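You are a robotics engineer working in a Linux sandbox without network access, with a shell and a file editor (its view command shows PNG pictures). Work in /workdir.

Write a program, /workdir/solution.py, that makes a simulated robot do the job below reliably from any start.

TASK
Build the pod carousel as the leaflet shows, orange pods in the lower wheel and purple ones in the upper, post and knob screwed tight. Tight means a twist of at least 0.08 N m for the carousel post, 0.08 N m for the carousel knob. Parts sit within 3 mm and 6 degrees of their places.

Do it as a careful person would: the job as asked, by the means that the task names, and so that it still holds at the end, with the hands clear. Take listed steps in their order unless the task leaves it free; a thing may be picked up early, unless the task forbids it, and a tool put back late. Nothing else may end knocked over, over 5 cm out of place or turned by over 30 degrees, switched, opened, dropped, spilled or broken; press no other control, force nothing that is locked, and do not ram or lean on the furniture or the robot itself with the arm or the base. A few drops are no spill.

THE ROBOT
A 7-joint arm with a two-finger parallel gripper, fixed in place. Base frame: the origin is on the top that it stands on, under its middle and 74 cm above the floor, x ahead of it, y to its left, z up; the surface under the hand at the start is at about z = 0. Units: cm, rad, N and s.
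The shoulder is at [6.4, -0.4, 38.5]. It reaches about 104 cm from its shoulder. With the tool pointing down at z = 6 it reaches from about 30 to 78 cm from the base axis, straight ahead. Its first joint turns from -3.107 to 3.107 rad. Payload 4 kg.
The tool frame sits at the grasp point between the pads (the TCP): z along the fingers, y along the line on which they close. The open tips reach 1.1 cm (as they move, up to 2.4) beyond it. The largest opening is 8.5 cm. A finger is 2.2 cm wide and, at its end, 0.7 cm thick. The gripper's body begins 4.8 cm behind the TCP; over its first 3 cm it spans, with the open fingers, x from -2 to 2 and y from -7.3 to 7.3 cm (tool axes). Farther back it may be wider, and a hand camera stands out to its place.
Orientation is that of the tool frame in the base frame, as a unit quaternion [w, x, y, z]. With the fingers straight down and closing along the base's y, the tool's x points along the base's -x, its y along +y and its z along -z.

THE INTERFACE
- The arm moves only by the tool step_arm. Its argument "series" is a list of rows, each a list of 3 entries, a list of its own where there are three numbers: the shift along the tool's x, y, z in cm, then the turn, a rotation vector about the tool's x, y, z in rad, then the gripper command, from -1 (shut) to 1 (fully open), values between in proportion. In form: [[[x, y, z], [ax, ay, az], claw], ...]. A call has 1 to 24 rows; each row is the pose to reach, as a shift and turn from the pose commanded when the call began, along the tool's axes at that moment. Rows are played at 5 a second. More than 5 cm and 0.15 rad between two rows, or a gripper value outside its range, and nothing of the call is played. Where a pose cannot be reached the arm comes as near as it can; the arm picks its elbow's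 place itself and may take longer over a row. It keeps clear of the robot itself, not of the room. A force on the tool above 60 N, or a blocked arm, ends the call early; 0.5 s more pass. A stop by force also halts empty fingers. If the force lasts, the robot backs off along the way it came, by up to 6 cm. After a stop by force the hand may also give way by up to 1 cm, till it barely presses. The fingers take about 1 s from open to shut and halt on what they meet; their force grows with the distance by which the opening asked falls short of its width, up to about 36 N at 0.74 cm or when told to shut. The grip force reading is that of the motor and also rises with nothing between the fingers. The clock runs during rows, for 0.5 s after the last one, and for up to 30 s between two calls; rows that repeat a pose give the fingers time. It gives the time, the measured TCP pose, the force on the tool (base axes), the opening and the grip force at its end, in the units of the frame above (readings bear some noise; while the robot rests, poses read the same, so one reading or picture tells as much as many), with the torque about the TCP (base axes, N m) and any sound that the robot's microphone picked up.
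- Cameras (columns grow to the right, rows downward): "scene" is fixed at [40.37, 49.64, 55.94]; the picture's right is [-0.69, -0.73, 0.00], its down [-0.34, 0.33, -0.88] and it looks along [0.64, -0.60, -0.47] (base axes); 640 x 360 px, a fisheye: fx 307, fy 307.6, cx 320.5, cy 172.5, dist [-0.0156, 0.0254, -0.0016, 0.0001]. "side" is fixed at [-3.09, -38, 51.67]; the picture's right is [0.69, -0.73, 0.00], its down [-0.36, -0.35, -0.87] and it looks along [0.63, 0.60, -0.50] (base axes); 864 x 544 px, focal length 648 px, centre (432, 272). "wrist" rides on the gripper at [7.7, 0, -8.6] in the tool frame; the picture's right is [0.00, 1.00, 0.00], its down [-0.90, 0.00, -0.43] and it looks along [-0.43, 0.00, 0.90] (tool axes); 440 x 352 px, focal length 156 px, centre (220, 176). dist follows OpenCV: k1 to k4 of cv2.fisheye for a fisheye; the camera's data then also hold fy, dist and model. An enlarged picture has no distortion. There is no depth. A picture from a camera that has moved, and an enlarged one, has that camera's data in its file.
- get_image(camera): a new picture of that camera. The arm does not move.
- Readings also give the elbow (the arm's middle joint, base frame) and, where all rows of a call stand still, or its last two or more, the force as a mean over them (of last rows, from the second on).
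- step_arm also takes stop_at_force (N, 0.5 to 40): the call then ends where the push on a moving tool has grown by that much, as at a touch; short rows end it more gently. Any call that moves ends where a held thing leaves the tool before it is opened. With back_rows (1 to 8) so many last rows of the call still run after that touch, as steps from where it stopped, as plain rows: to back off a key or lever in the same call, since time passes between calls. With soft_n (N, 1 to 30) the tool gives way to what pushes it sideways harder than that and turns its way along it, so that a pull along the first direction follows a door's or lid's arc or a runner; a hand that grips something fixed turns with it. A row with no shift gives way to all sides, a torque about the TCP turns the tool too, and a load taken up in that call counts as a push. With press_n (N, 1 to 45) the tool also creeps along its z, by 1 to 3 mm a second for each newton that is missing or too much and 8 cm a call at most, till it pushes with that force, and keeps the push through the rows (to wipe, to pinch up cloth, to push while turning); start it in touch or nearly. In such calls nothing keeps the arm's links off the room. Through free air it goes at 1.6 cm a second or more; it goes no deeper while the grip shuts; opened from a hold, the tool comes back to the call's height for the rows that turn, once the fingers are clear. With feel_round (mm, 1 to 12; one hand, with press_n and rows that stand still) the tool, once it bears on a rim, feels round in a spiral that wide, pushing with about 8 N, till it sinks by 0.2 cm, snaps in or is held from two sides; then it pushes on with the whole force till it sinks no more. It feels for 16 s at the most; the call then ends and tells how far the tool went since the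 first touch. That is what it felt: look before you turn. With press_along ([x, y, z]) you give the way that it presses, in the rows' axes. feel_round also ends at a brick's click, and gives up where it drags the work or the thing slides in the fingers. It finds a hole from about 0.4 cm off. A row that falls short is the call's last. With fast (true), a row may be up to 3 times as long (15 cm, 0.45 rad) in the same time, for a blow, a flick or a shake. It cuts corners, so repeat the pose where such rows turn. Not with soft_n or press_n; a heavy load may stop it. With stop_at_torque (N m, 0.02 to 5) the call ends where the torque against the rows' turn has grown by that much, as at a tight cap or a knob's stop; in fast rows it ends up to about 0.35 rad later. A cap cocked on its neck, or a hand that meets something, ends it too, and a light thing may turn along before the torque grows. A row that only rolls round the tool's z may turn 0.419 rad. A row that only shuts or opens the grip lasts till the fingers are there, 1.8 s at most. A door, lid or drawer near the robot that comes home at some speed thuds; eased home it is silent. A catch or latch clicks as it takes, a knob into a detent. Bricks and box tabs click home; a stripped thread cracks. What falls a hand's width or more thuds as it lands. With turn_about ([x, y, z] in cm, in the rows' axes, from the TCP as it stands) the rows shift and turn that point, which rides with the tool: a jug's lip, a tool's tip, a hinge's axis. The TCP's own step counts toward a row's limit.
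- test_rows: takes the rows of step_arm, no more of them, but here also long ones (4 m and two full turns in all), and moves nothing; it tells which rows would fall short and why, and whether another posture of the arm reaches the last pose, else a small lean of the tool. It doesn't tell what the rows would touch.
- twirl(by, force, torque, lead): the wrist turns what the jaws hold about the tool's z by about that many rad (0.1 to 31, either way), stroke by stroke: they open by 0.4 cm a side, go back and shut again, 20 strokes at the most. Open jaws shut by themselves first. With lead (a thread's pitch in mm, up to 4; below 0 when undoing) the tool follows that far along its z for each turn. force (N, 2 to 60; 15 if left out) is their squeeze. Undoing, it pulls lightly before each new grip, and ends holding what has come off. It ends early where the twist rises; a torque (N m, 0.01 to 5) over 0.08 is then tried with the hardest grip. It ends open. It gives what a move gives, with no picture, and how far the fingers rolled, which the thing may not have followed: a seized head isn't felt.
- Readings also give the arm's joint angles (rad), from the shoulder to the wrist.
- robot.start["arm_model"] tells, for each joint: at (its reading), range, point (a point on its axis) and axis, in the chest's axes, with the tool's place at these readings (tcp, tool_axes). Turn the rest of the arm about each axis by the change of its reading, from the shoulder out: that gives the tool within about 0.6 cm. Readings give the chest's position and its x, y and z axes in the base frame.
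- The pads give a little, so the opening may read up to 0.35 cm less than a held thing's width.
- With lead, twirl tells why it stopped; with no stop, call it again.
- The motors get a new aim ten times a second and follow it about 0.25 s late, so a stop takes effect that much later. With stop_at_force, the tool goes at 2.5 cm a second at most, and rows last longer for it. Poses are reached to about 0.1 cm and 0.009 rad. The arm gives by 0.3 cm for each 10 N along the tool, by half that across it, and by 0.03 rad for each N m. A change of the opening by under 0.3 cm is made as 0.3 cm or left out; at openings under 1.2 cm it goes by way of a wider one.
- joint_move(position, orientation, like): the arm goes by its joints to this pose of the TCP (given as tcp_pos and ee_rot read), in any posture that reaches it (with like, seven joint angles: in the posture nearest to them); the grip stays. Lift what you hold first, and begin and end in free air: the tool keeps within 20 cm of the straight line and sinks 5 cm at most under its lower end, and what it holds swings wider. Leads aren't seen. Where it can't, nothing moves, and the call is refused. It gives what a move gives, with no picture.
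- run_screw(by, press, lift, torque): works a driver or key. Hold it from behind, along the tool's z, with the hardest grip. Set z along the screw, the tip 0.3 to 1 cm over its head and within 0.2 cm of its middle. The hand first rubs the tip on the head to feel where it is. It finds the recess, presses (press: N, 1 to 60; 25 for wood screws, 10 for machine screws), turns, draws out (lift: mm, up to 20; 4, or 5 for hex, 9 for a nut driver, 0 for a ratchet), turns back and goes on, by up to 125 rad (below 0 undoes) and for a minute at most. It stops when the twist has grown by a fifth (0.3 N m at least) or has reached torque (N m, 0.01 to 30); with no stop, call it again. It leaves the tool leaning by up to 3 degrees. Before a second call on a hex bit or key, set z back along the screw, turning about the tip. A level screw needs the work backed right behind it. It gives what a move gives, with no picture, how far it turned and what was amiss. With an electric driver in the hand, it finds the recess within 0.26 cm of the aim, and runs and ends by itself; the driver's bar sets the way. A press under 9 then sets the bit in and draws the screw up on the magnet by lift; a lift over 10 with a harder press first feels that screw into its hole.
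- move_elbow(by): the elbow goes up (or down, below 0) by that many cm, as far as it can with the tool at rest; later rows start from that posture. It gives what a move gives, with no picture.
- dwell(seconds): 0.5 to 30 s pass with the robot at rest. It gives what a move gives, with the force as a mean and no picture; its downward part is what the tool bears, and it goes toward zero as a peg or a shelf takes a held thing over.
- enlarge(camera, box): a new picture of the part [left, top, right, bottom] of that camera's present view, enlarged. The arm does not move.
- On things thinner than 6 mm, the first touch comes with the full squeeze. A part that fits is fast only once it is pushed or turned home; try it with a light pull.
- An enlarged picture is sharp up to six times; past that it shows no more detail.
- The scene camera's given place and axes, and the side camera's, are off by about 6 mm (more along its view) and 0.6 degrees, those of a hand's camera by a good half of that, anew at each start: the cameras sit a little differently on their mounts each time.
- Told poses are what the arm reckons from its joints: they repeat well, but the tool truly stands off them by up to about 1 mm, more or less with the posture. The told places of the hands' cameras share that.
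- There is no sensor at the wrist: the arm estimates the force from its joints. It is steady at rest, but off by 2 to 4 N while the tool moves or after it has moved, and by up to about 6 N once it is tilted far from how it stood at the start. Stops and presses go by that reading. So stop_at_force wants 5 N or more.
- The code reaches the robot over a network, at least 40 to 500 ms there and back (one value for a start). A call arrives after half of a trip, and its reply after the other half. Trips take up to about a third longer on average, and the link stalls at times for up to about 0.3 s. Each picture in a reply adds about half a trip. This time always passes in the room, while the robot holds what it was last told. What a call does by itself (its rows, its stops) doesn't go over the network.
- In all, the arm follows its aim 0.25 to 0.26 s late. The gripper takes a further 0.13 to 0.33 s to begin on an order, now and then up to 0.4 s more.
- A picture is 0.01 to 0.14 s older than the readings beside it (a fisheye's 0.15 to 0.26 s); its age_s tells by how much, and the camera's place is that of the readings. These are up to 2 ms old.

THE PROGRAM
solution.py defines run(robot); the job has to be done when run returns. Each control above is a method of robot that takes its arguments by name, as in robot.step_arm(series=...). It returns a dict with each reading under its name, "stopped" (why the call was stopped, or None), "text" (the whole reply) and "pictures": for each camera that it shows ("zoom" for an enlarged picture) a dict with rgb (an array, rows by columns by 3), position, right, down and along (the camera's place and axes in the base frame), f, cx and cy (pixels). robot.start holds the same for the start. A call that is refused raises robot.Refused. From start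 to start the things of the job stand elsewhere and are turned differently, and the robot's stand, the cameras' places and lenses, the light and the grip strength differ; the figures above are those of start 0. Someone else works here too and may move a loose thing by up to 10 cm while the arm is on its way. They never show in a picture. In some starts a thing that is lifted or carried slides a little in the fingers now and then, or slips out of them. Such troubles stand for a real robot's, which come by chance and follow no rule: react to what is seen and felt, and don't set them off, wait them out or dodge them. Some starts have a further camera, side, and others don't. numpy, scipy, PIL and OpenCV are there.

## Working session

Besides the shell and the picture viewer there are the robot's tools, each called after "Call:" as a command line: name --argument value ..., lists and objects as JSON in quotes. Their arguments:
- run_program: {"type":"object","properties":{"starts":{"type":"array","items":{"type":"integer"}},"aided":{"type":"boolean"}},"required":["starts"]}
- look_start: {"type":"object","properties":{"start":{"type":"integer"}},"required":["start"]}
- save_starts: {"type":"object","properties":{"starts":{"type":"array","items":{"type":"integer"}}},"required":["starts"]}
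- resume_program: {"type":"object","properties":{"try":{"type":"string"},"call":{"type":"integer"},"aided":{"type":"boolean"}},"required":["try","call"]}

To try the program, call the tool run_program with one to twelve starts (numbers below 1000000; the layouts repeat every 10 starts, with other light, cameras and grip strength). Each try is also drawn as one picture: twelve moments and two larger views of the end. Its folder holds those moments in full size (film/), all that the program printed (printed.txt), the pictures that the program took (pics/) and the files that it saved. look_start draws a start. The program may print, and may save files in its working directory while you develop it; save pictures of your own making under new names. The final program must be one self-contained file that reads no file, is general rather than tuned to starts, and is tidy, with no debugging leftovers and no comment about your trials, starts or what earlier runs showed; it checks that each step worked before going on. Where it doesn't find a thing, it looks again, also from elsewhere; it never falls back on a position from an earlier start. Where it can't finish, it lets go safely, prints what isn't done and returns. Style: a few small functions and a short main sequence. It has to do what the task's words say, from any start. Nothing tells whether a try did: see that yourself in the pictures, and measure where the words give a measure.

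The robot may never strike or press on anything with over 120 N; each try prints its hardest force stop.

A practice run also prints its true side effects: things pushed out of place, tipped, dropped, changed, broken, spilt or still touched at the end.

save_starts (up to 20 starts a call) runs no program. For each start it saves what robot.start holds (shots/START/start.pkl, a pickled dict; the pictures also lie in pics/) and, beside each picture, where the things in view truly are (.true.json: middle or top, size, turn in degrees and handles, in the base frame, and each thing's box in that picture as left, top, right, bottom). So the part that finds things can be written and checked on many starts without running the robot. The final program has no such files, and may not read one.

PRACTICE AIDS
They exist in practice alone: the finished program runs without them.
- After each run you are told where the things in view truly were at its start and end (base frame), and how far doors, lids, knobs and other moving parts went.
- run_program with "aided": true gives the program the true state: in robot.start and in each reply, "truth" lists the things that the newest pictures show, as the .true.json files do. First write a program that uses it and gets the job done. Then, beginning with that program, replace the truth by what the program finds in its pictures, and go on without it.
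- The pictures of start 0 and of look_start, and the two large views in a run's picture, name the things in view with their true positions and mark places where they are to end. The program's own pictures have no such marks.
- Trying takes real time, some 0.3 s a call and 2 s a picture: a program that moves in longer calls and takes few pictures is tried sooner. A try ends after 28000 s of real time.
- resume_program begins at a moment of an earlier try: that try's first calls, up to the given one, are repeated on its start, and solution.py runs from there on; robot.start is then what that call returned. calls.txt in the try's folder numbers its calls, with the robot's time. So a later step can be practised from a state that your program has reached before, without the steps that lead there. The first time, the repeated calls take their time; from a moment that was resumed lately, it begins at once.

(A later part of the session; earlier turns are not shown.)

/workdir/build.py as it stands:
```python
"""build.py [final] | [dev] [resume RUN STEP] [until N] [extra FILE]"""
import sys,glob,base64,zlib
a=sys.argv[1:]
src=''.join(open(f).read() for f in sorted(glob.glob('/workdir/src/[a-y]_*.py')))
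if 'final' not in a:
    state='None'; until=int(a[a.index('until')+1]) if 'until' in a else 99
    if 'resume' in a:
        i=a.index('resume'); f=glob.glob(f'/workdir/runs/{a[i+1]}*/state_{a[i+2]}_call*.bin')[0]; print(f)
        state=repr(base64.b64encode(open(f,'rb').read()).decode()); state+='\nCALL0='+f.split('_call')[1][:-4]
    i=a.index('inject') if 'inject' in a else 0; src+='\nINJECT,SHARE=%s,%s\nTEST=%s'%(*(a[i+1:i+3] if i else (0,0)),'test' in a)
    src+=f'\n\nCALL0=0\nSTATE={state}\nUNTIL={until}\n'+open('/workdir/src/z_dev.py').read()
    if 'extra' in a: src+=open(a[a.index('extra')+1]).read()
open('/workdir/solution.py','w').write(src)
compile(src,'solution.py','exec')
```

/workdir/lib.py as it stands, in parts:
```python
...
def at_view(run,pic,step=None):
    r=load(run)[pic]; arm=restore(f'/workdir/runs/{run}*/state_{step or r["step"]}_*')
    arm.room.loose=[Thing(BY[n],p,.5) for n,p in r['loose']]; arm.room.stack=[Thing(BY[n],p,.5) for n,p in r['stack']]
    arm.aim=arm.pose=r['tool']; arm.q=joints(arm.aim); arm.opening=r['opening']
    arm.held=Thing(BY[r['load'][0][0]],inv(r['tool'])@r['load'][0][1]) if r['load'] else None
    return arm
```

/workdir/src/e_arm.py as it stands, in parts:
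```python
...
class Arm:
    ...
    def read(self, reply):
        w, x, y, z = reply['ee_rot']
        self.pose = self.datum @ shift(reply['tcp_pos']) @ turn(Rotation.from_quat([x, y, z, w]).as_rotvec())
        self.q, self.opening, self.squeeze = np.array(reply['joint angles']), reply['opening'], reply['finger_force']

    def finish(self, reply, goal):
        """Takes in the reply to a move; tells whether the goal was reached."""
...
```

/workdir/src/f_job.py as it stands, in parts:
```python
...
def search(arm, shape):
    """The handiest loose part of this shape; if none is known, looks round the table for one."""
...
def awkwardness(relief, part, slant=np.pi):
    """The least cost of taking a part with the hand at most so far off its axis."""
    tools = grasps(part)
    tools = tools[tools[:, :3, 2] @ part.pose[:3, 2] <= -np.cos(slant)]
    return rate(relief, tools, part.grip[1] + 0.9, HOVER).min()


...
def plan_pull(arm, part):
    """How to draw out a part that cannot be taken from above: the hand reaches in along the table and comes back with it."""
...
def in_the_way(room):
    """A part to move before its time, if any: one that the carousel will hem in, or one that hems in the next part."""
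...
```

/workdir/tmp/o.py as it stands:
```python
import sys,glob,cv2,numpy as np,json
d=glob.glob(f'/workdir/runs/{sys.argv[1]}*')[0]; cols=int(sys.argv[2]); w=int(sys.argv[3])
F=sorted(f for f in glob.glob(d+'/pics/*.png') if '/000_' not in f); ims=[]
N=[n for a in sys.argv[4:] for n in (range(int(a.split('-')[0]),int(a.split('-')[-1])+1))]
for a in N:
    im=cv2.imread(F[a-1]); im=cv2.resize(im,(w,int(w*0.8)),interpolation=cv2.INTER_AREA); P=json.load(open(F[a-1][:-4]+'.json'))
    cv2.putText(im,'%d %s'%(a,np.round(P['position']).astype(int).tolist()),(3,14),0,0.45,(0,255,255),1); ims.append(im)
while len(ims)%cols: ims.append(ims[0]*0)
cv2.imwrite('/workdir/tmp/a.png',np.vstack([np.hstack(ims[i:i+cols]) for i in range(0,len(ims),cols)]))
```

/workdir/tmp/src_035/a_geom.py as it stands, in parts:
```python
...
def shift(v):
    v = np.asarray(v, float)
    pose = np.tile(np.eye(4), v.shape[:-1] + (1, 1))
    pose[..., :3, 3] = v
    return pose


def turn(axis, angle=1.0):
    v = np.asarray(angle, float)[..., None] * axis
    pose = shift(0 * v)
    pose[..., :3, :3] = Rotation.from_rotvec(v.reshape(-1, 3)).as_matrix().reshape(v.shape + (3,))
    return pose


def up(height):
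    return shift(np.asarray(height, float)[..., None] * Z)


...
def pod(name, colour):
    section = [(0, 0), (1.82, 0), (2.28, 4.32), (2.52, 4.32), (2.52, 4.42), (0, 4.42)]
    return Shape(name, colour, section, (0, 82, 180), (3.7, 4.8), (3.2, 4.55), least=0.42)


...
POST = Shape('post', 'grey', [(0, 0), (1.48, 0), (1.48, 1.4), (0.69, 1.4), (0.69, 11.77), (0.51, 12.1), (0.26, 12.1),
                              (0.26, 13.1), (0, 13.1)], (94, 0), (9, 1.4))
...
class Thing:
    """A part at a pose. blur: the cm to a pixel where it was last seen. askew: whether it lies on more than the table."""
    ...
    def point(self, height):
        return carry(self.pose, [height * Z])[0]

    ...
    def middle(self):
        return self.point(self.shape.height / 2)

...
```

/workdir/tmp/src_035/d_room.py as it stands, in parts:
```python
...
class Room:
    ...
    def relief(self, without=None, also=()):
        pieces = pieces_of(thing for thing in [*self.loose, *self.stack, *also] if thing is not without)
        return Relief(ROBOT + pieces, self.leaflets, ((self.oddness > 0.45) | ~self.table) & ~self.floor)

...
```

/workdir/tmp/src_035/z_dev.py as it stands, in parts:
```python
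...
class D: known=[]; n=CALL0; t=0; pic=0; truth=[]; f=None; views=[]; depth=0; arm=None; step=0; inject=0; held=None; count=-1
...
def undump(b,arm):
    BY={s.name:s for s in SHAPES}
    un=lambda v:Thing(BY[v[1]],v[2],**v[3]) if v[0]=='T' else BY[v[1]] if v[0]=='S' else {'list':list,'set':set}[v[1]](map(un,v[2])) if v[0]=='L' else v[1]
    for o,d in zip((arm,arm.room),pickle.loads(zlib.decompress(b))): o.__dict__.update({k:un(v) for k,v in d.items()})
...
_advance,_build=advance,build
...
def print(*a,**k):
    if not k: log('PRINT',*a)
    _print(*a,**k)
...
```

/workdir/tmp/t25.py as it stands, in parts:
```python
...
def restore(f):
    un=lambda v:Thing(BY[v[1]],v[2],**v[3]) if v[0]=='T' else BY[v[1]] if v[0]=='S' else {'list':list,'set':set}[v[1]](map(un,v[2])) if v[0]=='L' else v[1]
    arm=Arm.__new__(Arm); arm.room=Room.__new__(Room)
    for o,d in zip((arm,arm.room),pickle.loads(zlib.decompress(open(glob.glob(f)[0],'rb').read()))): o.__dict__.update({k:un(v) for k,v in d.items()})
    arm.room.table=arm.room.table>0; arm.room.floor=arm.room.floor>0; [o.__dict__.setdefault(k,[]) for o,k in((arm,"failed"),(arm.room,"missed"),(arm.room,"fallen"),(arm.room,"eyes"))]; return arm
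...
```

View /workdir/tmp/a.png

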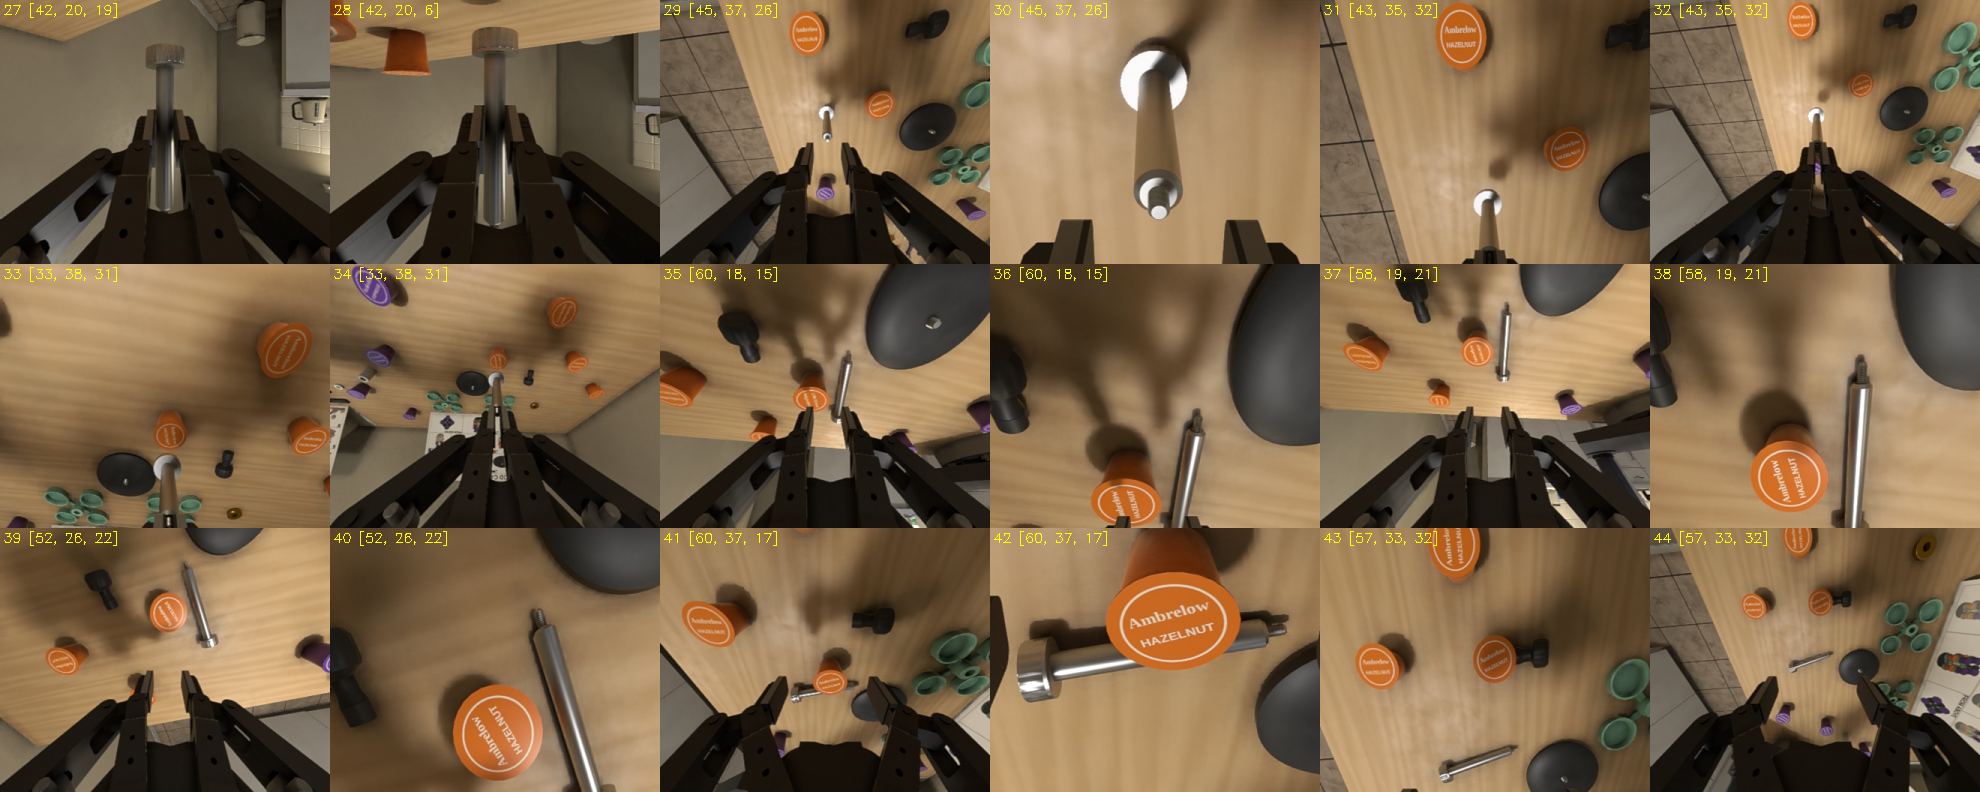

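```bash
cd /workdir; export OMP_NUM_THREADS=1; grep -h -A1 "plan_pull" runs/033_start108/trace.txt runs/033_start158/trace.txt runs/026_start158/trace.txt | cut -c1-170 | head -20; cat > tmp/t90.py <<'EOF'
exec(open('/workdir/lib.py').read())
import time
for run in ('033_start108','033_start158','026_start158'):
    pic=None
    for l in open(f'runs/{run}/trace.txt'):
        m=re.search(r'= confirm .*?pic(\d+)',l)
        if m: pic=int(m[1])
        m=re.search(r'  plan_pull <(.*?) \[(.*?)\]',l)
        if m and pic:
            try: arm=at_view(run,pic)
            except Exception as e: print(run,'no state',e); continue
            p=np.array(m[2].split(),float); c=[t for t in arm.room.loose if t.shape.name==m[1]]
            if not c: continue
            part=min(c,key=lambda t:norm(t.middle-p)); t0=time.time()
            plan=plan_pull(arm,part); o=in_the_way(arm.room)
            print(run,pic,part.shape.name,part.middle.round(1),'awk',awkwardness(arm.room.relief(),part),plan and (plan.tool[:3,3].round(1),plan.entry[:3,3].round(1),round(plan.opening,1)),'first:',o and (o.shape.name,o.middle.round(1)),round(time.time()-t0,1))
# post beside a pod
arm=restore('/workdir/runs/034_start101/state_1_*'); room=arm.room
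print([(t.shape.name,t.middle.round(0)) for t in room.loose], room.stack[0].middle)
post=[t for t in room.loose if t.shape is POST][0]; pod=[t for t in room.loose if t.shape is ORANGE][0]
side=np.cross(Z,post.pose[:3,2]); side/=norm(side)
for gap in (2.8,3.2,3.8):
    pod.pose=shift((post.point(7)+gap*side)*[1,1,0])
    plan=plan_pull(arm,post); o=in_the_way(room)
    print(gap,awkwardness(room.relief(),post),plan and (plan.tool[:3,1]@post.pose[:3,2],plan.opening),o and o.shape.name)
EOF
python tmp/t90.py
```

```text
148 352   plan_pull <post [ 18.84 -34.45   1.12] m0.35>
148 352   = plan_pull [ 18.75 -34.61   2.78] yaw59 lean8 o8.0 from [ 16.25 -38.94   2.78] 
149 362   . step_  p [ 32.08 -16.04  43.96] F [ 2.1 -3.6 -1.5] o 3.0 g 0.1 
--
166 423   plan_pull <post [ 19.23 -35.34   1.12] m0.36>
166 423   = plan_pull [ 19.1  -35.47   2.78] yaw45 lean8 o8.0 from [ 15.56 -39.01   2.78] 
167 432   . step_  p [ 33.34 -29.19  43.94] F [-1.  -4.  -0.2] o 8.04 g 0.1 
--
173 453   plan_pull <post [ 19.59 -34.97   1.12] m0.36>
173 453   = plan_pull [ 19.5  -35.13   2.78] yaw59 lean8 o8.0 from [ 17.   -39.46   2.78] 
174 463   . step_  p [ 15.54 -38.97  43.97] F [ 1.2 -0.3 -1.7] o 8.04 g 0.0 
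--
198 530   plan_pull <post [ 19.17 -34.11   1.12] m0.33>
198 530   = plan_pull [ 19.07 -34.27   2.78] yaw59 lean8 o8.0 from [ 16.57 -38.6    2.78] 
199 536   . step_  p [ 28.74 -22.48  43.96] F [ 1.2 -2.4 -1.7] o 8.04 g 0.1 
--
205 557   plan_pull <post [ 19.22 -35.33   1.12] m0.36>
205 557   = plan_pull [ 19.09 -35.46   2.78] yaw45 lean8 o8.0 from [ 15.55 -39.     2.78] 
206 563   . step_  p [ 16.56 -38.6   43.96] F [ 0.4 -1.3 -1.1] o 8.04 g 0.1 
--
033_start108 74 post [ 18.8 -34.5   1.1] awk inf (array([ 18.7, -34.9,   2.9]), array([ 16.4, -43.6,   2.9]), 8) first: None 1.4
033_start108 80 post [ 18.6 -34.8   1.1] awk inf (array([ 18.5, -35. ,   2.8]), array([ 16. , -39.3,   2.8]), 8) first: ('knob', array([ 16.9, -35.8,   1.5])) 2.7
033_start108 82 post [ 18.9 -34.4   1.1] awk inf (array([ 18.8, -34.6,   2.8]), array([ 16.3, -38.9,   2.8]), 8) first: ('knob', array([ 16.9, -35.8,   1.5])) 2.7
033_start108 88 post [ 18.9 -35.6   1.1] awk inf (array([ 18.8, -35.7,   2.8]), array([ 12.4, -42.1,   2.8]), 8) first: ('knob', array([ 16.9, -35.8,   1.5])) 2.7
033_start108 94 post [ 19.  -34.3   1.1] awk inf (array([ 18.9, -34.5,   2.8]), array([ 16.4, -38.8,   2.8]), 8) first: ('knob', array([ 16.9, -35.8,   1.5])) 2.6
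033_start108 96 post [ 18.9 -34.4   1.1] awk inf (array([ 18.8, -34.6,   2.8]), array([ 16.3, -38.9,   2.8]), 8) first: ('knob', array([ 16.9, -35.8,   1.5])) 3.3
033_start158 115 purple pod [31.  -1.7  2.2] awk 2.4509618943233447 (array([31.3, -1.7,  3.2]), array([45.3, -1.7,  3.2]), np.float64(6.0)) first: None 3.5
033_start158 121 purple pod [39.8 10.9  2.1] awk inf (array([39.8, 10.5,  3.1]), array([39.8, -3.5,  3.1]), np.float64(7.1)) first: None 2.6
026_start158 79 sleeve [38.8 15.1  1.3] awk inf (array([38.4, 13.6,  2.8]), array([37.1,  8.8,  2.8]), np.float64(6.1)) first: ('post', array([ 13.6, -31.8,   1.1])) 2.5
026_start158 81 sleeve [38.8 15.1  1.3] awk inf (array([38.4, 13.6,  2.8]), array([37.1,  8.8,  2.8]), np.float64(6.1)) first: None 1.7
026_start158 83 sleeve [39.1 15.   1.3] awk inf None first: None 1.6
026_start158 85 sleeve [39.  15.2  1.3] awk inf (array([37.6, 15.9,  2.8]), array([25.5, 22.9,  2.8]), np.float64(6.1)) first: None 1.6
026_start158 87 sleeve [38.9 15.2  1.3] awk inf (array([38.5, 13.7,  2.8]), array([37.2,  8.8,  2.8]), np.float64(6.1)) first: None 1.4
026_start158 89 sleeve [39.1 15.1  1.3] awk inf (array([37.7, 15.8,  2.8]), array([25.6, 22.8,  2.8]), np.float64(6.1)) first: None 1.5
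026_start158 89 sleeve [39.1 15.1  1.3] awk inf (array([37.7, 15.8,  2.8]), array([25.6, 22.8,  2.8]), np.float64(6.1)) first: None 1.4
026_start158 93 sleeve [40.1 14.2  1.3] awk inf None first: None 1.4
026_start158 95 sleeve [40.2 14.2  1.3] awk inf (array([39.7, 12.5,  2.6]), array([38.4,  7.6,  2.6]), np.float64(5.6)) first: None 1.4
026_start158 95 sleeve [40.2 14.2  1.3] awk inf (array([39.7, 12.5,  2.6]), array([38.4,  7.6,  2.6]), np.float64(5.6)) first: None 1.5
026_start158 101 sleeve [39.   9.4  1.3] awk 8.22302826374416 (array([39.3,  8.2,  2.8]), array([42.9, -5.3,  2.8]), np.float64(5.6)) first: None 0.8
026_start158 105 sleeve [39.   9.4  1.3] awk 8.218678817326524 (array([39.3,  8.2,  2.8]), array([42.9, -5.3,  2.8]), np.float64(5.6)) first: None 0.9
026_start158 109 sleeve [39.   9.4  1.3] awk 8.217517471689089 (array([39.3,  8.2,  2.8]), array([42.9, -5.3,  2.8]), np.float64(5.6)) first: None 0.8
026_start158 111 sleeve [38.8  9.5  1.3] awk inf (array([39.1,  8.3,  2.8]), array([42.8, -5.2,  2.8]), np.float64(5.5)) first: None 1.5
026_start158 113 sleeve [39.   9.4  1.3] awk inf (array([39.2,  8.7,  2.8]), array([41.5,  0. ,  2.8]), np.float64(5.6)) first: None 1.3
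026_start158 115 sleeve [38.9  9.5  1.3] awk inf (array([39.1,  8.8,  2.8]), array([41.5,  0.1,  2.8]), np.float64(5.5)) first: None 1.4
[('wheel', array([51., -5.,  1.])), ('wheel', array([67., 11.,  1.])), ('purple pod', array([23., 19.,  2.])), ('orange pod', array([47., 27.,  2.])), ('knob', array([60., 29.,  1.])), ('post', array([36., 21.,  1.])), ('bearing', array([78., 23.,  1.])), ('orange pod', array([80., 45.,  2.])), ('orange pod', array([62., 42.,  2.])), ('purple pod', array([ 26., -20.,   2.])), ('purple pod', array([27.,  3.,  2.])), ('sleeve', array([26., -9.,  2.])), ('orange pod', array([47., 43.,  2.])), ('purple pod', array([ 44., -23.,   2.]))] [51.231 11.974  1.4  ]
2.8 inf None orange pod
3.2 inf None orange pod
3.8 2.261471140483975 None None
```

```bash
cd /workdir; python build.py dev until 1
```

```text
(no output)
```

Call:
run_program --starts '[231]' --aided true

```text
start 231: the program ran to its end; ended at 375 s after 101 calls; force stops 0; side effects: none; picture: runs/039_start231/film.png
truly, at the start (base frame, cm): carousel foot middle [51.3, 12.0, 1.4], turned -141.0 degrees; brass bearing middle [78.1, 23.0, 0.6], turned -4.0 degrees; spacer sleeve middle [26.1, -8.9, 2.2], turned -101.0 degrees; pod wheel middle [67.2, 11.3, 1.2], turned -90.0 degrees; hazelnut coffee pod middle [80.3, 44.6, 2.2], turned -35.0 degrees; hazelnut coffee pod middle [47.6, 26.4, 2.2], turned -31.0 degrees; hazelnut coffee pod middle [47.4, 42.7, 2.2], turned -48.0 degrees; hazelnut coffee pod middle [62.1, 42.2, 2.2], turned 44.0 degrees; pod wheel middle [50.9, -5.0, 1.2], turned -90.0 degrees; espresso coffee pod middle [22.8, 19.1, 2.2], turned 87.0 degrees; espresso coffee pod middle [27.1, 3.2, 2.2], turned -122.0 degrees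; espresso coffee pod middle [44.5, -23.1, 2.2], turned 160.0 degrees; espresso coffee pod middle [26.1, -20.2, 2.2], turned 141.0 degrees; carousel post middle [36.3, 21.4, 1.1], turned 175.0 degrees; carousel knob middle [60.5, 29.4, 1.5], turned 136.0 degrees
truly, at the end (base frame, cm): carousel foot middle [51.3, 11.9, 1.4], turned -146.0 degrees; brass bearing middle [78.1, 23.0, 0.6], turned -4.0 degrees; spacer sleeve middle [26.1, -8.9, 2.2], turned -101.0 degrees; pod wheel middle [67.2, 11.3, 1.2], turned -90.0 degrees; hazelnut coffee pod middle [80.3, 44.6, 2.2], turned -35.0 degrees; hazelnut coffee pod middle [47.2, 34.6, 2.2], turned -33.0 degrees; hazelnut coffee pod middle [47.4, 42.7, 2.2], turned -48.0 degrees; hazelnut coffee pod middle [62.1, 42.2, 2.2], turned 44.0 degrees; pod wheel middle [50.9, -5.0, 1.2], turned -90.0 degrees; espresso coffee pod middle [22.8, 19.1, 2.2], turned 87.0 degrees; espresso coffee pod middle [27.1, 3.2, 2.2], turned -122.0 degrees; espresso coffee pod middle [44.5, -23.1, 2.2], turned 160.0 degrees; espresso coffee pod middle [26.1, -20.2, 2.2], turned 141.0 degrees; carousel post middle [51.3, 11.9, 8.4], turned -119.0 degrees; carousel knob middle [60.5, 29.4, 1.5], turned 136.0 degrees; carousel leaflet middle [72.5, -10.3, 13.3], turned -135.0 degrees
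calls 101 pics 35 time 374.5 cpu 51
```

```bash
cd /workdir; grep -v " \. " runs/039_start231/trace.txt | cut -c1-190 | sed -n 5,120p
```

```text
26 51   calibrate <foot [50.93 11.8   1.51] m0.62>
45 103   = calibrate None mount [-0.28  0.27  0.36] [-0.07  0.06 -0.2 ] datum -0.02 foot err[ 0.08 -0.06  0.  ] tilt 0/0
45 103  = survey None <wheel [51.   -4.95  1.2 ] m0.50>; <wheel [67.31 11.31  1.2 ] m0.47>; <purple pod [22.87 19.03  2.21] m0.66>; <orange pod [47.58 26.54  2.21] m0.60>; <knob [60.62 29.36
45 103  ======== advance 1 post cpu 25
45 103  in_the_way
45 103  approach post None
45 103   search post
45 103   = search <post [36.52 21.06  1.12] m0.46> 
45 103   plan_grasp <post [36.52 21.06  1.12] m0.46> 6
45 103   = plan_grasp [36.4  21.08  2.87] yaw-5 lean30 o3.0 
46 117   TRUTH hazelnut coffee pod [47.2, 34.6, 2.2] tilt 0 nearest known [47.4, 42.7, 2.2]
49 126   confirm <post [36.52 21.06  1.12] m0.46>
51 126   = confirm <post [36.33 21.33  1.12] m0.56> pic25 m0.56 err[ 0.03 -0.07  0.02] tilt 94/94
51 126   plan_grasp <post [36.33 21.33  1.12] m0.56> 6
51 126   = plan_grasp [36.2  21.34  2.87] yaw-4 lean30 o3.0 
51 126  = approach (<post [36.33 21.33  1.12] m0.56>, [36.2  21.34  2.87] yaw-4 lean30 o3.0) 
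51 126  take <post [36.33 21.33  1.12] m0.56> [36.2  21.34  2.87] yaw-4 lean30 o3.0
55 135  set_aside
55 135   bring
59 145    check_hold
60 145     measure 0.39 0.32 0.37
61 145     measure 0.39 0.32 0.37
61 145    = check_hold 0.00 pic27 hold [-0.76  0.    1.59] axis [-0.9  -0.   -0.44] err[ 0.05 -0.04 -0.05] tilt 0/0
62 160   = bring ([38.5 31.5  0. ] yaw-80 lean180, False) 
62 160   check_hold
63 160    measure 0.47 0.40 0.40
64 160    measure 0.51 0.44 0.41
64 160   = check_hold 0.00 pic29 hold [-0.76  0.    1.59] axis [-0.9  -0.   -0.44] err[ 0.03 -0.05 -0.07] tilt 0/0
64 160   bring
64 160   = bring ([38.5 31.5  0. ] yaw-80 lean180, True) 
64 160   lower [38.5 31.5  0. ] yaw-80 lean180 -1.00 7
66 173   = lower -0.07 
66 173   release 7.00
68 176  ======== advance 1 post cpu 42
68 176  in_the_way
68 176  approach post None
68 176   search post
68 176   = search <post [38.5  31.5   6.55] m0.50> 
68 176   plan_grasp <post [38.5  31.5   6.55] m0.50> 6
68 176   = plan_grasp [38.5  31.5  10.35] yaw39 lean0 o3.0 
73 187   confirm <post [38.5  31.5   6.55] m0.50>
75 187   = confirm <post [38.57 31.54  6.55] m0.57> pic31 m0.57 err[0.07 0.04 0.05] tilt 0/0
75 187   plan_grasp <post [38.57 31.54  6.55] m0.57> 6
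75 187   = plan_grasp [38.57 31.54 10.35] yaw46 lean0 o3.0 
75 187  = approach (<post [38.57 31.54  6.55] m0.57>, [38.57 31.54 10.35] yaw46 lean0 o3.0) 
75 187  take <post [38.57 31.54  6.55] m0.57> [38.57 31.54 10.35] yaw46 lean0 o3.0
79 199  mount
79 199   bring
82 204    check_hold
83 204     measure 0.62 0.54 0.54
83 204    = check_hold 0.00 pic32 hold [ 0.04 -0.    3.8 ] axis [-0.  0. -1.] err[0.08 0.07 0.02] tilt 0/0
84 210   = bring ([51.38 11.94  1.85] yaw15 lean180, False) 
84 210   check_hold
85 210    measure 0.61 0.54 0.53
85 210   = check_hold 0.00 pic33 hold [ 0.04 -0.    3.8 ] axis [-0.  0. -1.] err[0.07 0.04 0.03] tilt 0/0
85 210   carousel_in_place
86 210   = carousel_in_place True pic34 m0.69 [51.38 11.94] err[ 0.08 -0.06  0.  ] tilt 0/0
86 210   bring
86 210   = bring ([51.38 11.94  1.85] yaw15 lean180, True) 
86 210   insert [51.38 11.94  1.85] yaw15 lean180 [0. 0. 0.]
87 214    lower [51.38 11.94  1.85] yaw15 lean180 0.10 7
89 218    = lower 0.45 
89 218   = insert True 
89 218   screw
99 372  inspect
99 372   locate_carousel ()
101 374   = locate_carousel  pic35 m0.63 [51.32 11.88] err[ 0.02 -0.02 -0.  ] tilt 0/0
101 374   shows post 0.63 err[ 0.02 -0.02 -0.  ] tilt 0/0
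101 374  PRINT calls 101 pics 35 time 374.5 cpu 51
```

```bash
cd /workdir; cat > tmp/x90.py <<'EOF'

def build(arm):
    D.arm=arm; D.n=79
    undump(base64.b64decode(STATE),arm)
    arm.read(arm.robot.start); arm.aim=arm.pose; arm.claw=-1.0
    arm.room.loose=[t for t in arm.room.loose if t.shape is not POST]
    hold=up(10.35)@turn(X,np.pi)
    arm.held=Thing(POST,hold)
    try: arm.finish({**arm.robot.start,'stopped':None},arm.pose)
    except Retry as e: print('Trying again:',e)
    _build(arm)
EOF
python build.py dev resume 039_start231 1 until 1 extra tmp/x90.py
```

```text
/workdir/runs/039_start231/state_1_call45.bin
```

Call:
resume_program --try "035_start231" --call 79 --aided true

```text
start 231: the program ran to its end; ended at 432 s after 48 calls; force stops 0; side effects: none; picture: runs/040_start231/film.png
truly, at the start (base frame, cm): carousel foot middle [51.3, 12.0, 1.4], turned -141.0 degrees; brass bearing middle [78.1, 23.0, 0.6], turned -4.0 degrees; spacer sleeve middle [26.1, -8.9, 2.2], turned -101.0 degrees; pod wheel middle [67.2, 11.3, 1.2], turned -90.0 degrees; hazelnut coffee pod middle [80.3, 44.6, 2.2], turned -35.0 degrees; hazelnut coffee pod middle [47.6, 26.4, 2.2], turned -31.0 degrees; hazelnut coffee pod middle [47.4, 42.7, 2.2], turned -48.0 degrees; hazelnut coffee pod middle [62.1, 42.2, 2.2], turned 44.0 degrees; pod wheel middle [50.9, -5.0, 1.2], turned -90.0 degrees; espresso coffee pod middle [22.8, 19.1, 2.2], turned 87.0 degrees; espresso coffee pod middle [27.1, 3.2, 2.2], turned -122.0 degrees; espresso coffee pod middle [44.5, -23.1, 2.2], turned 160.0 degrees; espresso coffee pod middle [26.1, -20.2, 2.2], turned 141.0 degrees; carousel post middle [36.3, 21.4, 1.1], turned 175.0 degrees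; carousel knob middle [60.5, 29.4, 1.5], turned 136.0 degrees
truly, at the end (base frame, cm): carousel foot middle [51.3, 11.9, 1.4], turned -142.0 degrees; brass bearing middle [78.1, 23.0, 0.6], turned -4.0 degrees; spacer sleeve middle [26.1, -8.9, 2.2], turned -101.0 degrees; pod wheel middle [67.2, 11.3, 1.2], turned -90.0 degrees; hazelnut coffee pod middle [80.3, 44.6, 2.2], turned -35.0 degrees; hazelnut coffee pod middle [47.6, 26.4, 2.2], turned -31.0 degrees; hazelnut coffee pod middle [47.4, 42.7, 2.2], turned -48.0 degrees; hazelnut coffee pod middle [62.1, 42.2, 2.2], turned 44.0 degrees; pod wheel middle [50.9, -5.0, 1.2], turned -90.0 degrees; espresso coffee pod middle [22.8, 19.1, 2.2], turned 87.0 degrees; espresso coffee pod middle [27.1, 3.2, 2.2], turned -122.0 degrees; espresso coffee pod middle [44.5, -23.1, 2.2], turned 160.0 degrees; espresso coffee pod middle [26.1, -20.2, 2.2], turned 141.0 degrees; carousel post middle [51.3, 11.9, 8.4], turned -113.0 degrees; carousel knob middle [60.9, 29.9, 1.5], turned 80.0 degrees; carousel leaflet middle [72.5, -10.3, 13.3], turned -135.0 degrees
Trying again: the post hangs by its end
Trying again: the post left the fingers
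calls 127 pics 12 time 431.1 cpu 19
```

```bash
cd /workdir; cut -c1-230 runs/040_start231/trace.txt | head -60; python tmp/o.py 040_start231 4 440 1-8
```

```text
45 0  inject 0
79 0  PRINT Trying again: the post hangs by its end
79 0  ======== advance 0 post cpu 1
79 0  let_down
80 208   . joint  p [52.54 34.51 17.87] F [ 1.5 -0.9 -1.9] o 0.55 g 41.2 
81 211   . step_ stop_at_force=7 p [52.58 34.51 14.61] F [ 0.5 -1.3  2.1] o 0.55 g 40.4 stopped in row 11: the force on the tool changed by as much as was asked; the commanded pose now lies on the row's line, as far along as the t
81 211   release 15.10
82 212    . step_  p [52.49 34.46 14.58] F [-0.1 -1.7 -1.3] o 2.2 g 0.1 
83 215    . step_  p [52.49 34.46 29.73] F [-0.4 -0.5  0.9] o 2.2 g 0.1 
83 215  ======== advance 1 post cpu 1
83 215  look_after <post [52.57 34.52 10.79] m0.00>
83 215   look_round [52.57 34.52  0.  ] post
84 216    . joint  p [49.52 33.38 23.08] F [ 0.8 -1.6  0.2] o 2.2 g 0.1 
86 216  ======== advance 1 post cpu 5
86 216  in_the_way
86 216  approach post None
86 216   search post
86 216   = search <post [52.77 34.59  6.55] m0.56> 
86 216   plan_grasp <post [52.77 34.59  6.55] m0.56> 6
86 216   = plan_grasp [52.77 34.59 10.35] yaw17 lean0 o3.0 
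87 224   . joint  p [52.77 34.57 17.38] F [-0.3 -2.   0.7] o 2.2 g 0.0 
88 226   . step_  p [52.76 34.62 17.37] F [ 0.2 -2.8  0.9] o 2.99 g 0.1 
88 226   confirm <post [52.77 34.59  6.55] m0.56>
90 226   = confirm <post [52.76 34.59  6.55] m0.56> pic4 m0.56 err[ 0.06 -0.01  0.05] tilt 0/0
90 226   plan_grasp <post [52.76 34.59  6.55] m0.56> 6
90 226   = plan_grasp [52.76 34.59 10.35] yaw17 lean0 o3.0 
90 226  = approach (<post [52.76 34.59  6.55] m0.56>, [52.76 34.59 10.35] yaw17 lean0 o3.0) 
90 226  take <post [52.76 34.59  6.55] m0.56> [52.76 34.59 10.35] yaw17 lean0 o3.0
91 231   . step_ stop_at_force=7 p [52.74 34.57 14.36] F [ 0.4 -2.2 -0.3] o 2.99 g 0.0 
92 233   . step_ stop_at_force=7 p [52.79 34.6  10.31] F [ 0.5 -3.1  0.3] o 2.99 g 0.1 
93 235   . step_  p [52.79 34.6  10.35] F [ 0.7 -3.   0.6] o 1.39 g 43.2 
94 236   . step_  p [52.81 34.6  12.91] F [-0.1 -1.2 -0.6] o 1.39 g 42.6 
94 236  mount
94 236   bring
95 238    TRUTH carousel knob [60.9, 29.9, 1.5] tilt 77 nearest known [60.5, 29.4, 1.5]
95 238    . step_  p [52.79 34.59 20.01] F [ 0.4 -0.5 -0.4] o 0.0 g 34.6 stopped in row 3: the held thing left the tool; the commanded pose is now the measured one ## stopped in row 3: the held thing left the tool; the commanded p
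95 238   !! bring Retry the post left the fingers
95 238  !! mount Retry the post left the fingers
95 238  PRINT Trying again: the post left the fingers
95 238  ======== advance 1 post cpu 8
95 238  look_after <post [52.76 34.59 16.21] m0.00>
95 238   look_round [52.76 34.59  0.  ] post
96 244    . joint  p [54.54 33.12 26.37] F [ 0.6 -1.6  0.6] o 0.0 g 34.9 
98 244  ======== advance 1 post cpu 10
98 244  in_the_way
98 244  approach post None
98 244   search post
98 244   = search <post [52.82 34.73  6.55] m0.47> 
98 244   plan_grasp <post [52.82 34.73  6.55] m0.47> 6
98 244   = plan_grasp [52.82 34.73 10.35] yaw110 lean0 o3.0 
99 250   . joint  p [52.81 34.7  17.38] F [ 0.3 -2.5 -1.1] o 0.0 g 34.8 
100 252   . step_  p [52.83 34.72 17.36] F [ 2.1 -3.4 -1. ] o 2.99 g 0.0 
100 252   confirm <post [52.82 34.73  6.55] m0.47>
102 252   = confirm <post [52.84 34.77  6.55] m0.49> pic8 m0.49 err[0.04 0.07 0.05] tilt 0/0
102 252   plan_grasp <post [52.84 34.77  6.55] m0.49> 6
102 252   = plan_grasp [52.84 34.77 10.35] yaw110 lean0 o3.0 
102 252  = approach (<post [52.84 34.77  6.55] m0.49>, [52.84 34.77 10.35] yaw110 lean0 o3.0) 
102 252  take <post [52.84 34.77  6.55] m0.49> [52.84 34.77 10.35] yaw110 lean0 o3.0
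103 257   . step_ stop_at_force=7 p [52.76 34.76 14.35] F [ 1.6 -0.8  0.9] o 2.99 g 0.0 
104 259   . step_ stop_at_force=7 p [52.82 34.79 10.33] F [ 0.2 -2.   1. ] o 2.99 g 0.0 
```

View /workdir/tmp/a.png

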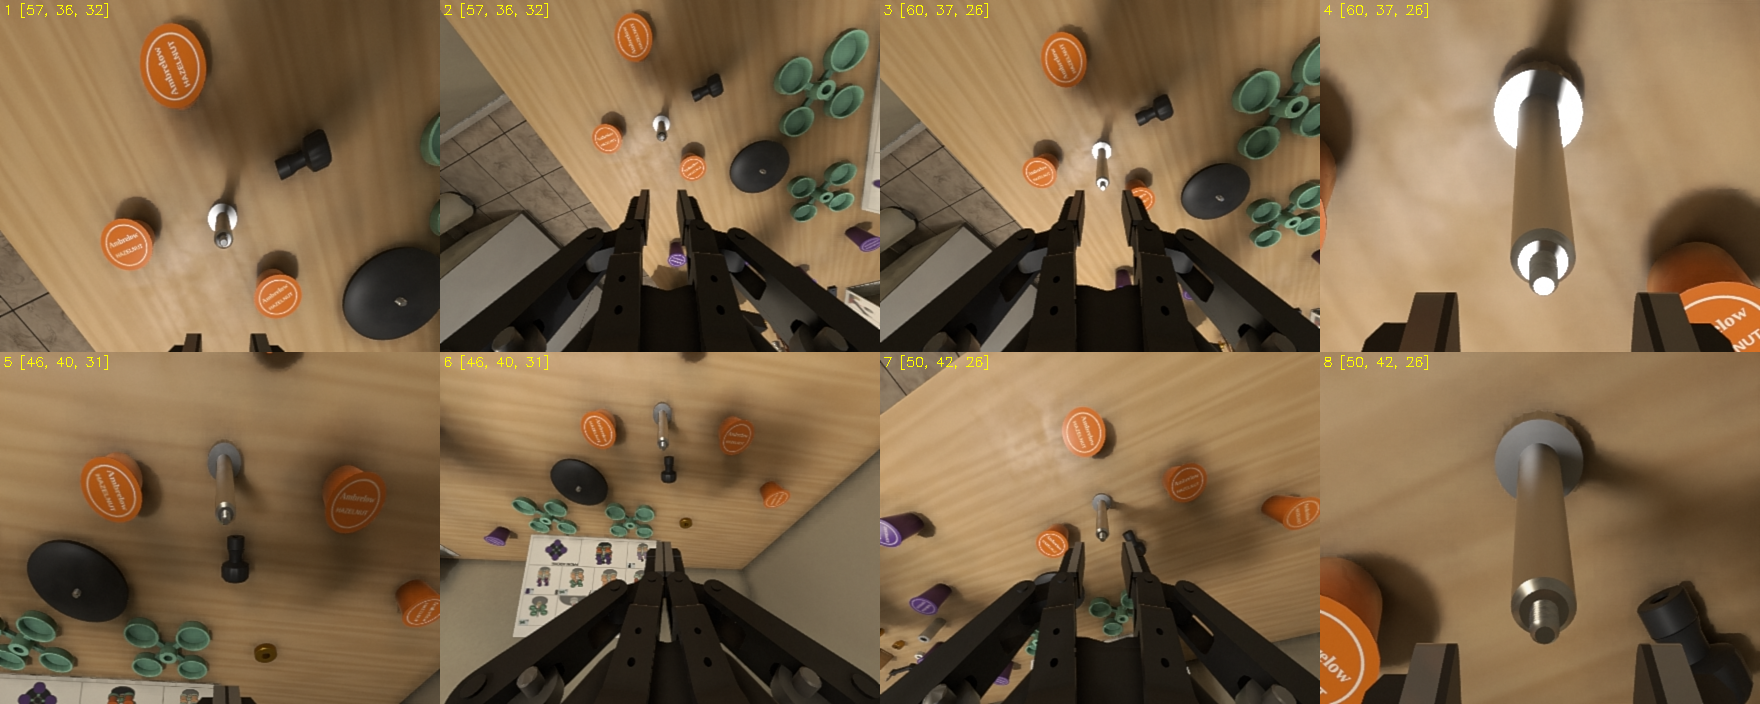

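```bash
cd /workdir; python build.py final; cp solution.py tmp/final_041.py; rm -rf tmp/src_041; cp -r src tmp/src_041; diff tmp/final_035.py solution.py; awk 'length>125' solution.py | wc -l
```

```text
781a782
> PATIENCE = 3   # after more setbacks than this a held part is let down
808,810c809,810
<         slack = self.squeeze < 3 and self.opening < 4.25 * (self.claw + 1) + 0.1
<         if self.held and ('left the tool' in reply['text'] or slack or self.opening < self.held.shape.grip_over[1] - 0.55):
<             self.lose()
---
>         if self.held:
>             self.feel_hold('left the tool' in reply['text'])
813,816c813,824
<     def lose(self):
<         part, self.held = self.load[0], None
<         self.room.note_fall(part)
<         raise Retry(f'the {part.shape.name} left the fingers')
---
>     def feel_hold(self, left):
>         """Breaks the step off if the held part has gone, or if it hangs by a thinner end and has to be let down."""
>         part, thin = self.load[0], self.opening < self.held.shape.grip_over[1] - 0.55
>         slack = self.squeeze < 3 and self.opening < 4.25 * (self.claw + 1) + 0.1
>         if thin and self.opening > 0.25 and self.squeeze > 10:
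>             if self.setbacks <= PATIENCE:
>                 self.setbacks = PATIENCE + 1
>                 raise Retry(f'the {part.shape.name} hangs by its end')
>         elif left or slack or thin:
>             self.held = None
>             self.room.note_fall(part)
>             raise Retry(f'the {part.shape.name} left the fingers')
1440a1449
>     spans = np.ptp(np.vstack(part.pieces) @ tools[:, :3, 1].T, axis=0)
1442c1451
<     cost[(level >= part.middle[2]) | (depth > 0.35 * width)] = np.inf
---
>     cost[(level >= part.middle[2]) | (depth > 0.35 * width) | (spans > opening)] = np.inf
1482c1491
<     for _ in range(8):
---
>     for attempt in range(8):
1485c1494,1496
<         plan = hemmed_in and plan_pull(arm, part) or plan_grasp(arm, part, 6 * 2 ** len(eyes))
---
>         if hemmed_in and (other := in_the_way(arm.room)):
>             raise Retry(f'the {other.shape.name} has to be moved first')
>         plan = hemmed_in and plan_pull(arm, part) or plan_grasp(arm, part, 6 * 2 ** (len(eyes) + attempt // 4))
1708c1719
<         if arm.setbacks > 3:
---
>         if arm.setbacks > PATIENCE:
0
```

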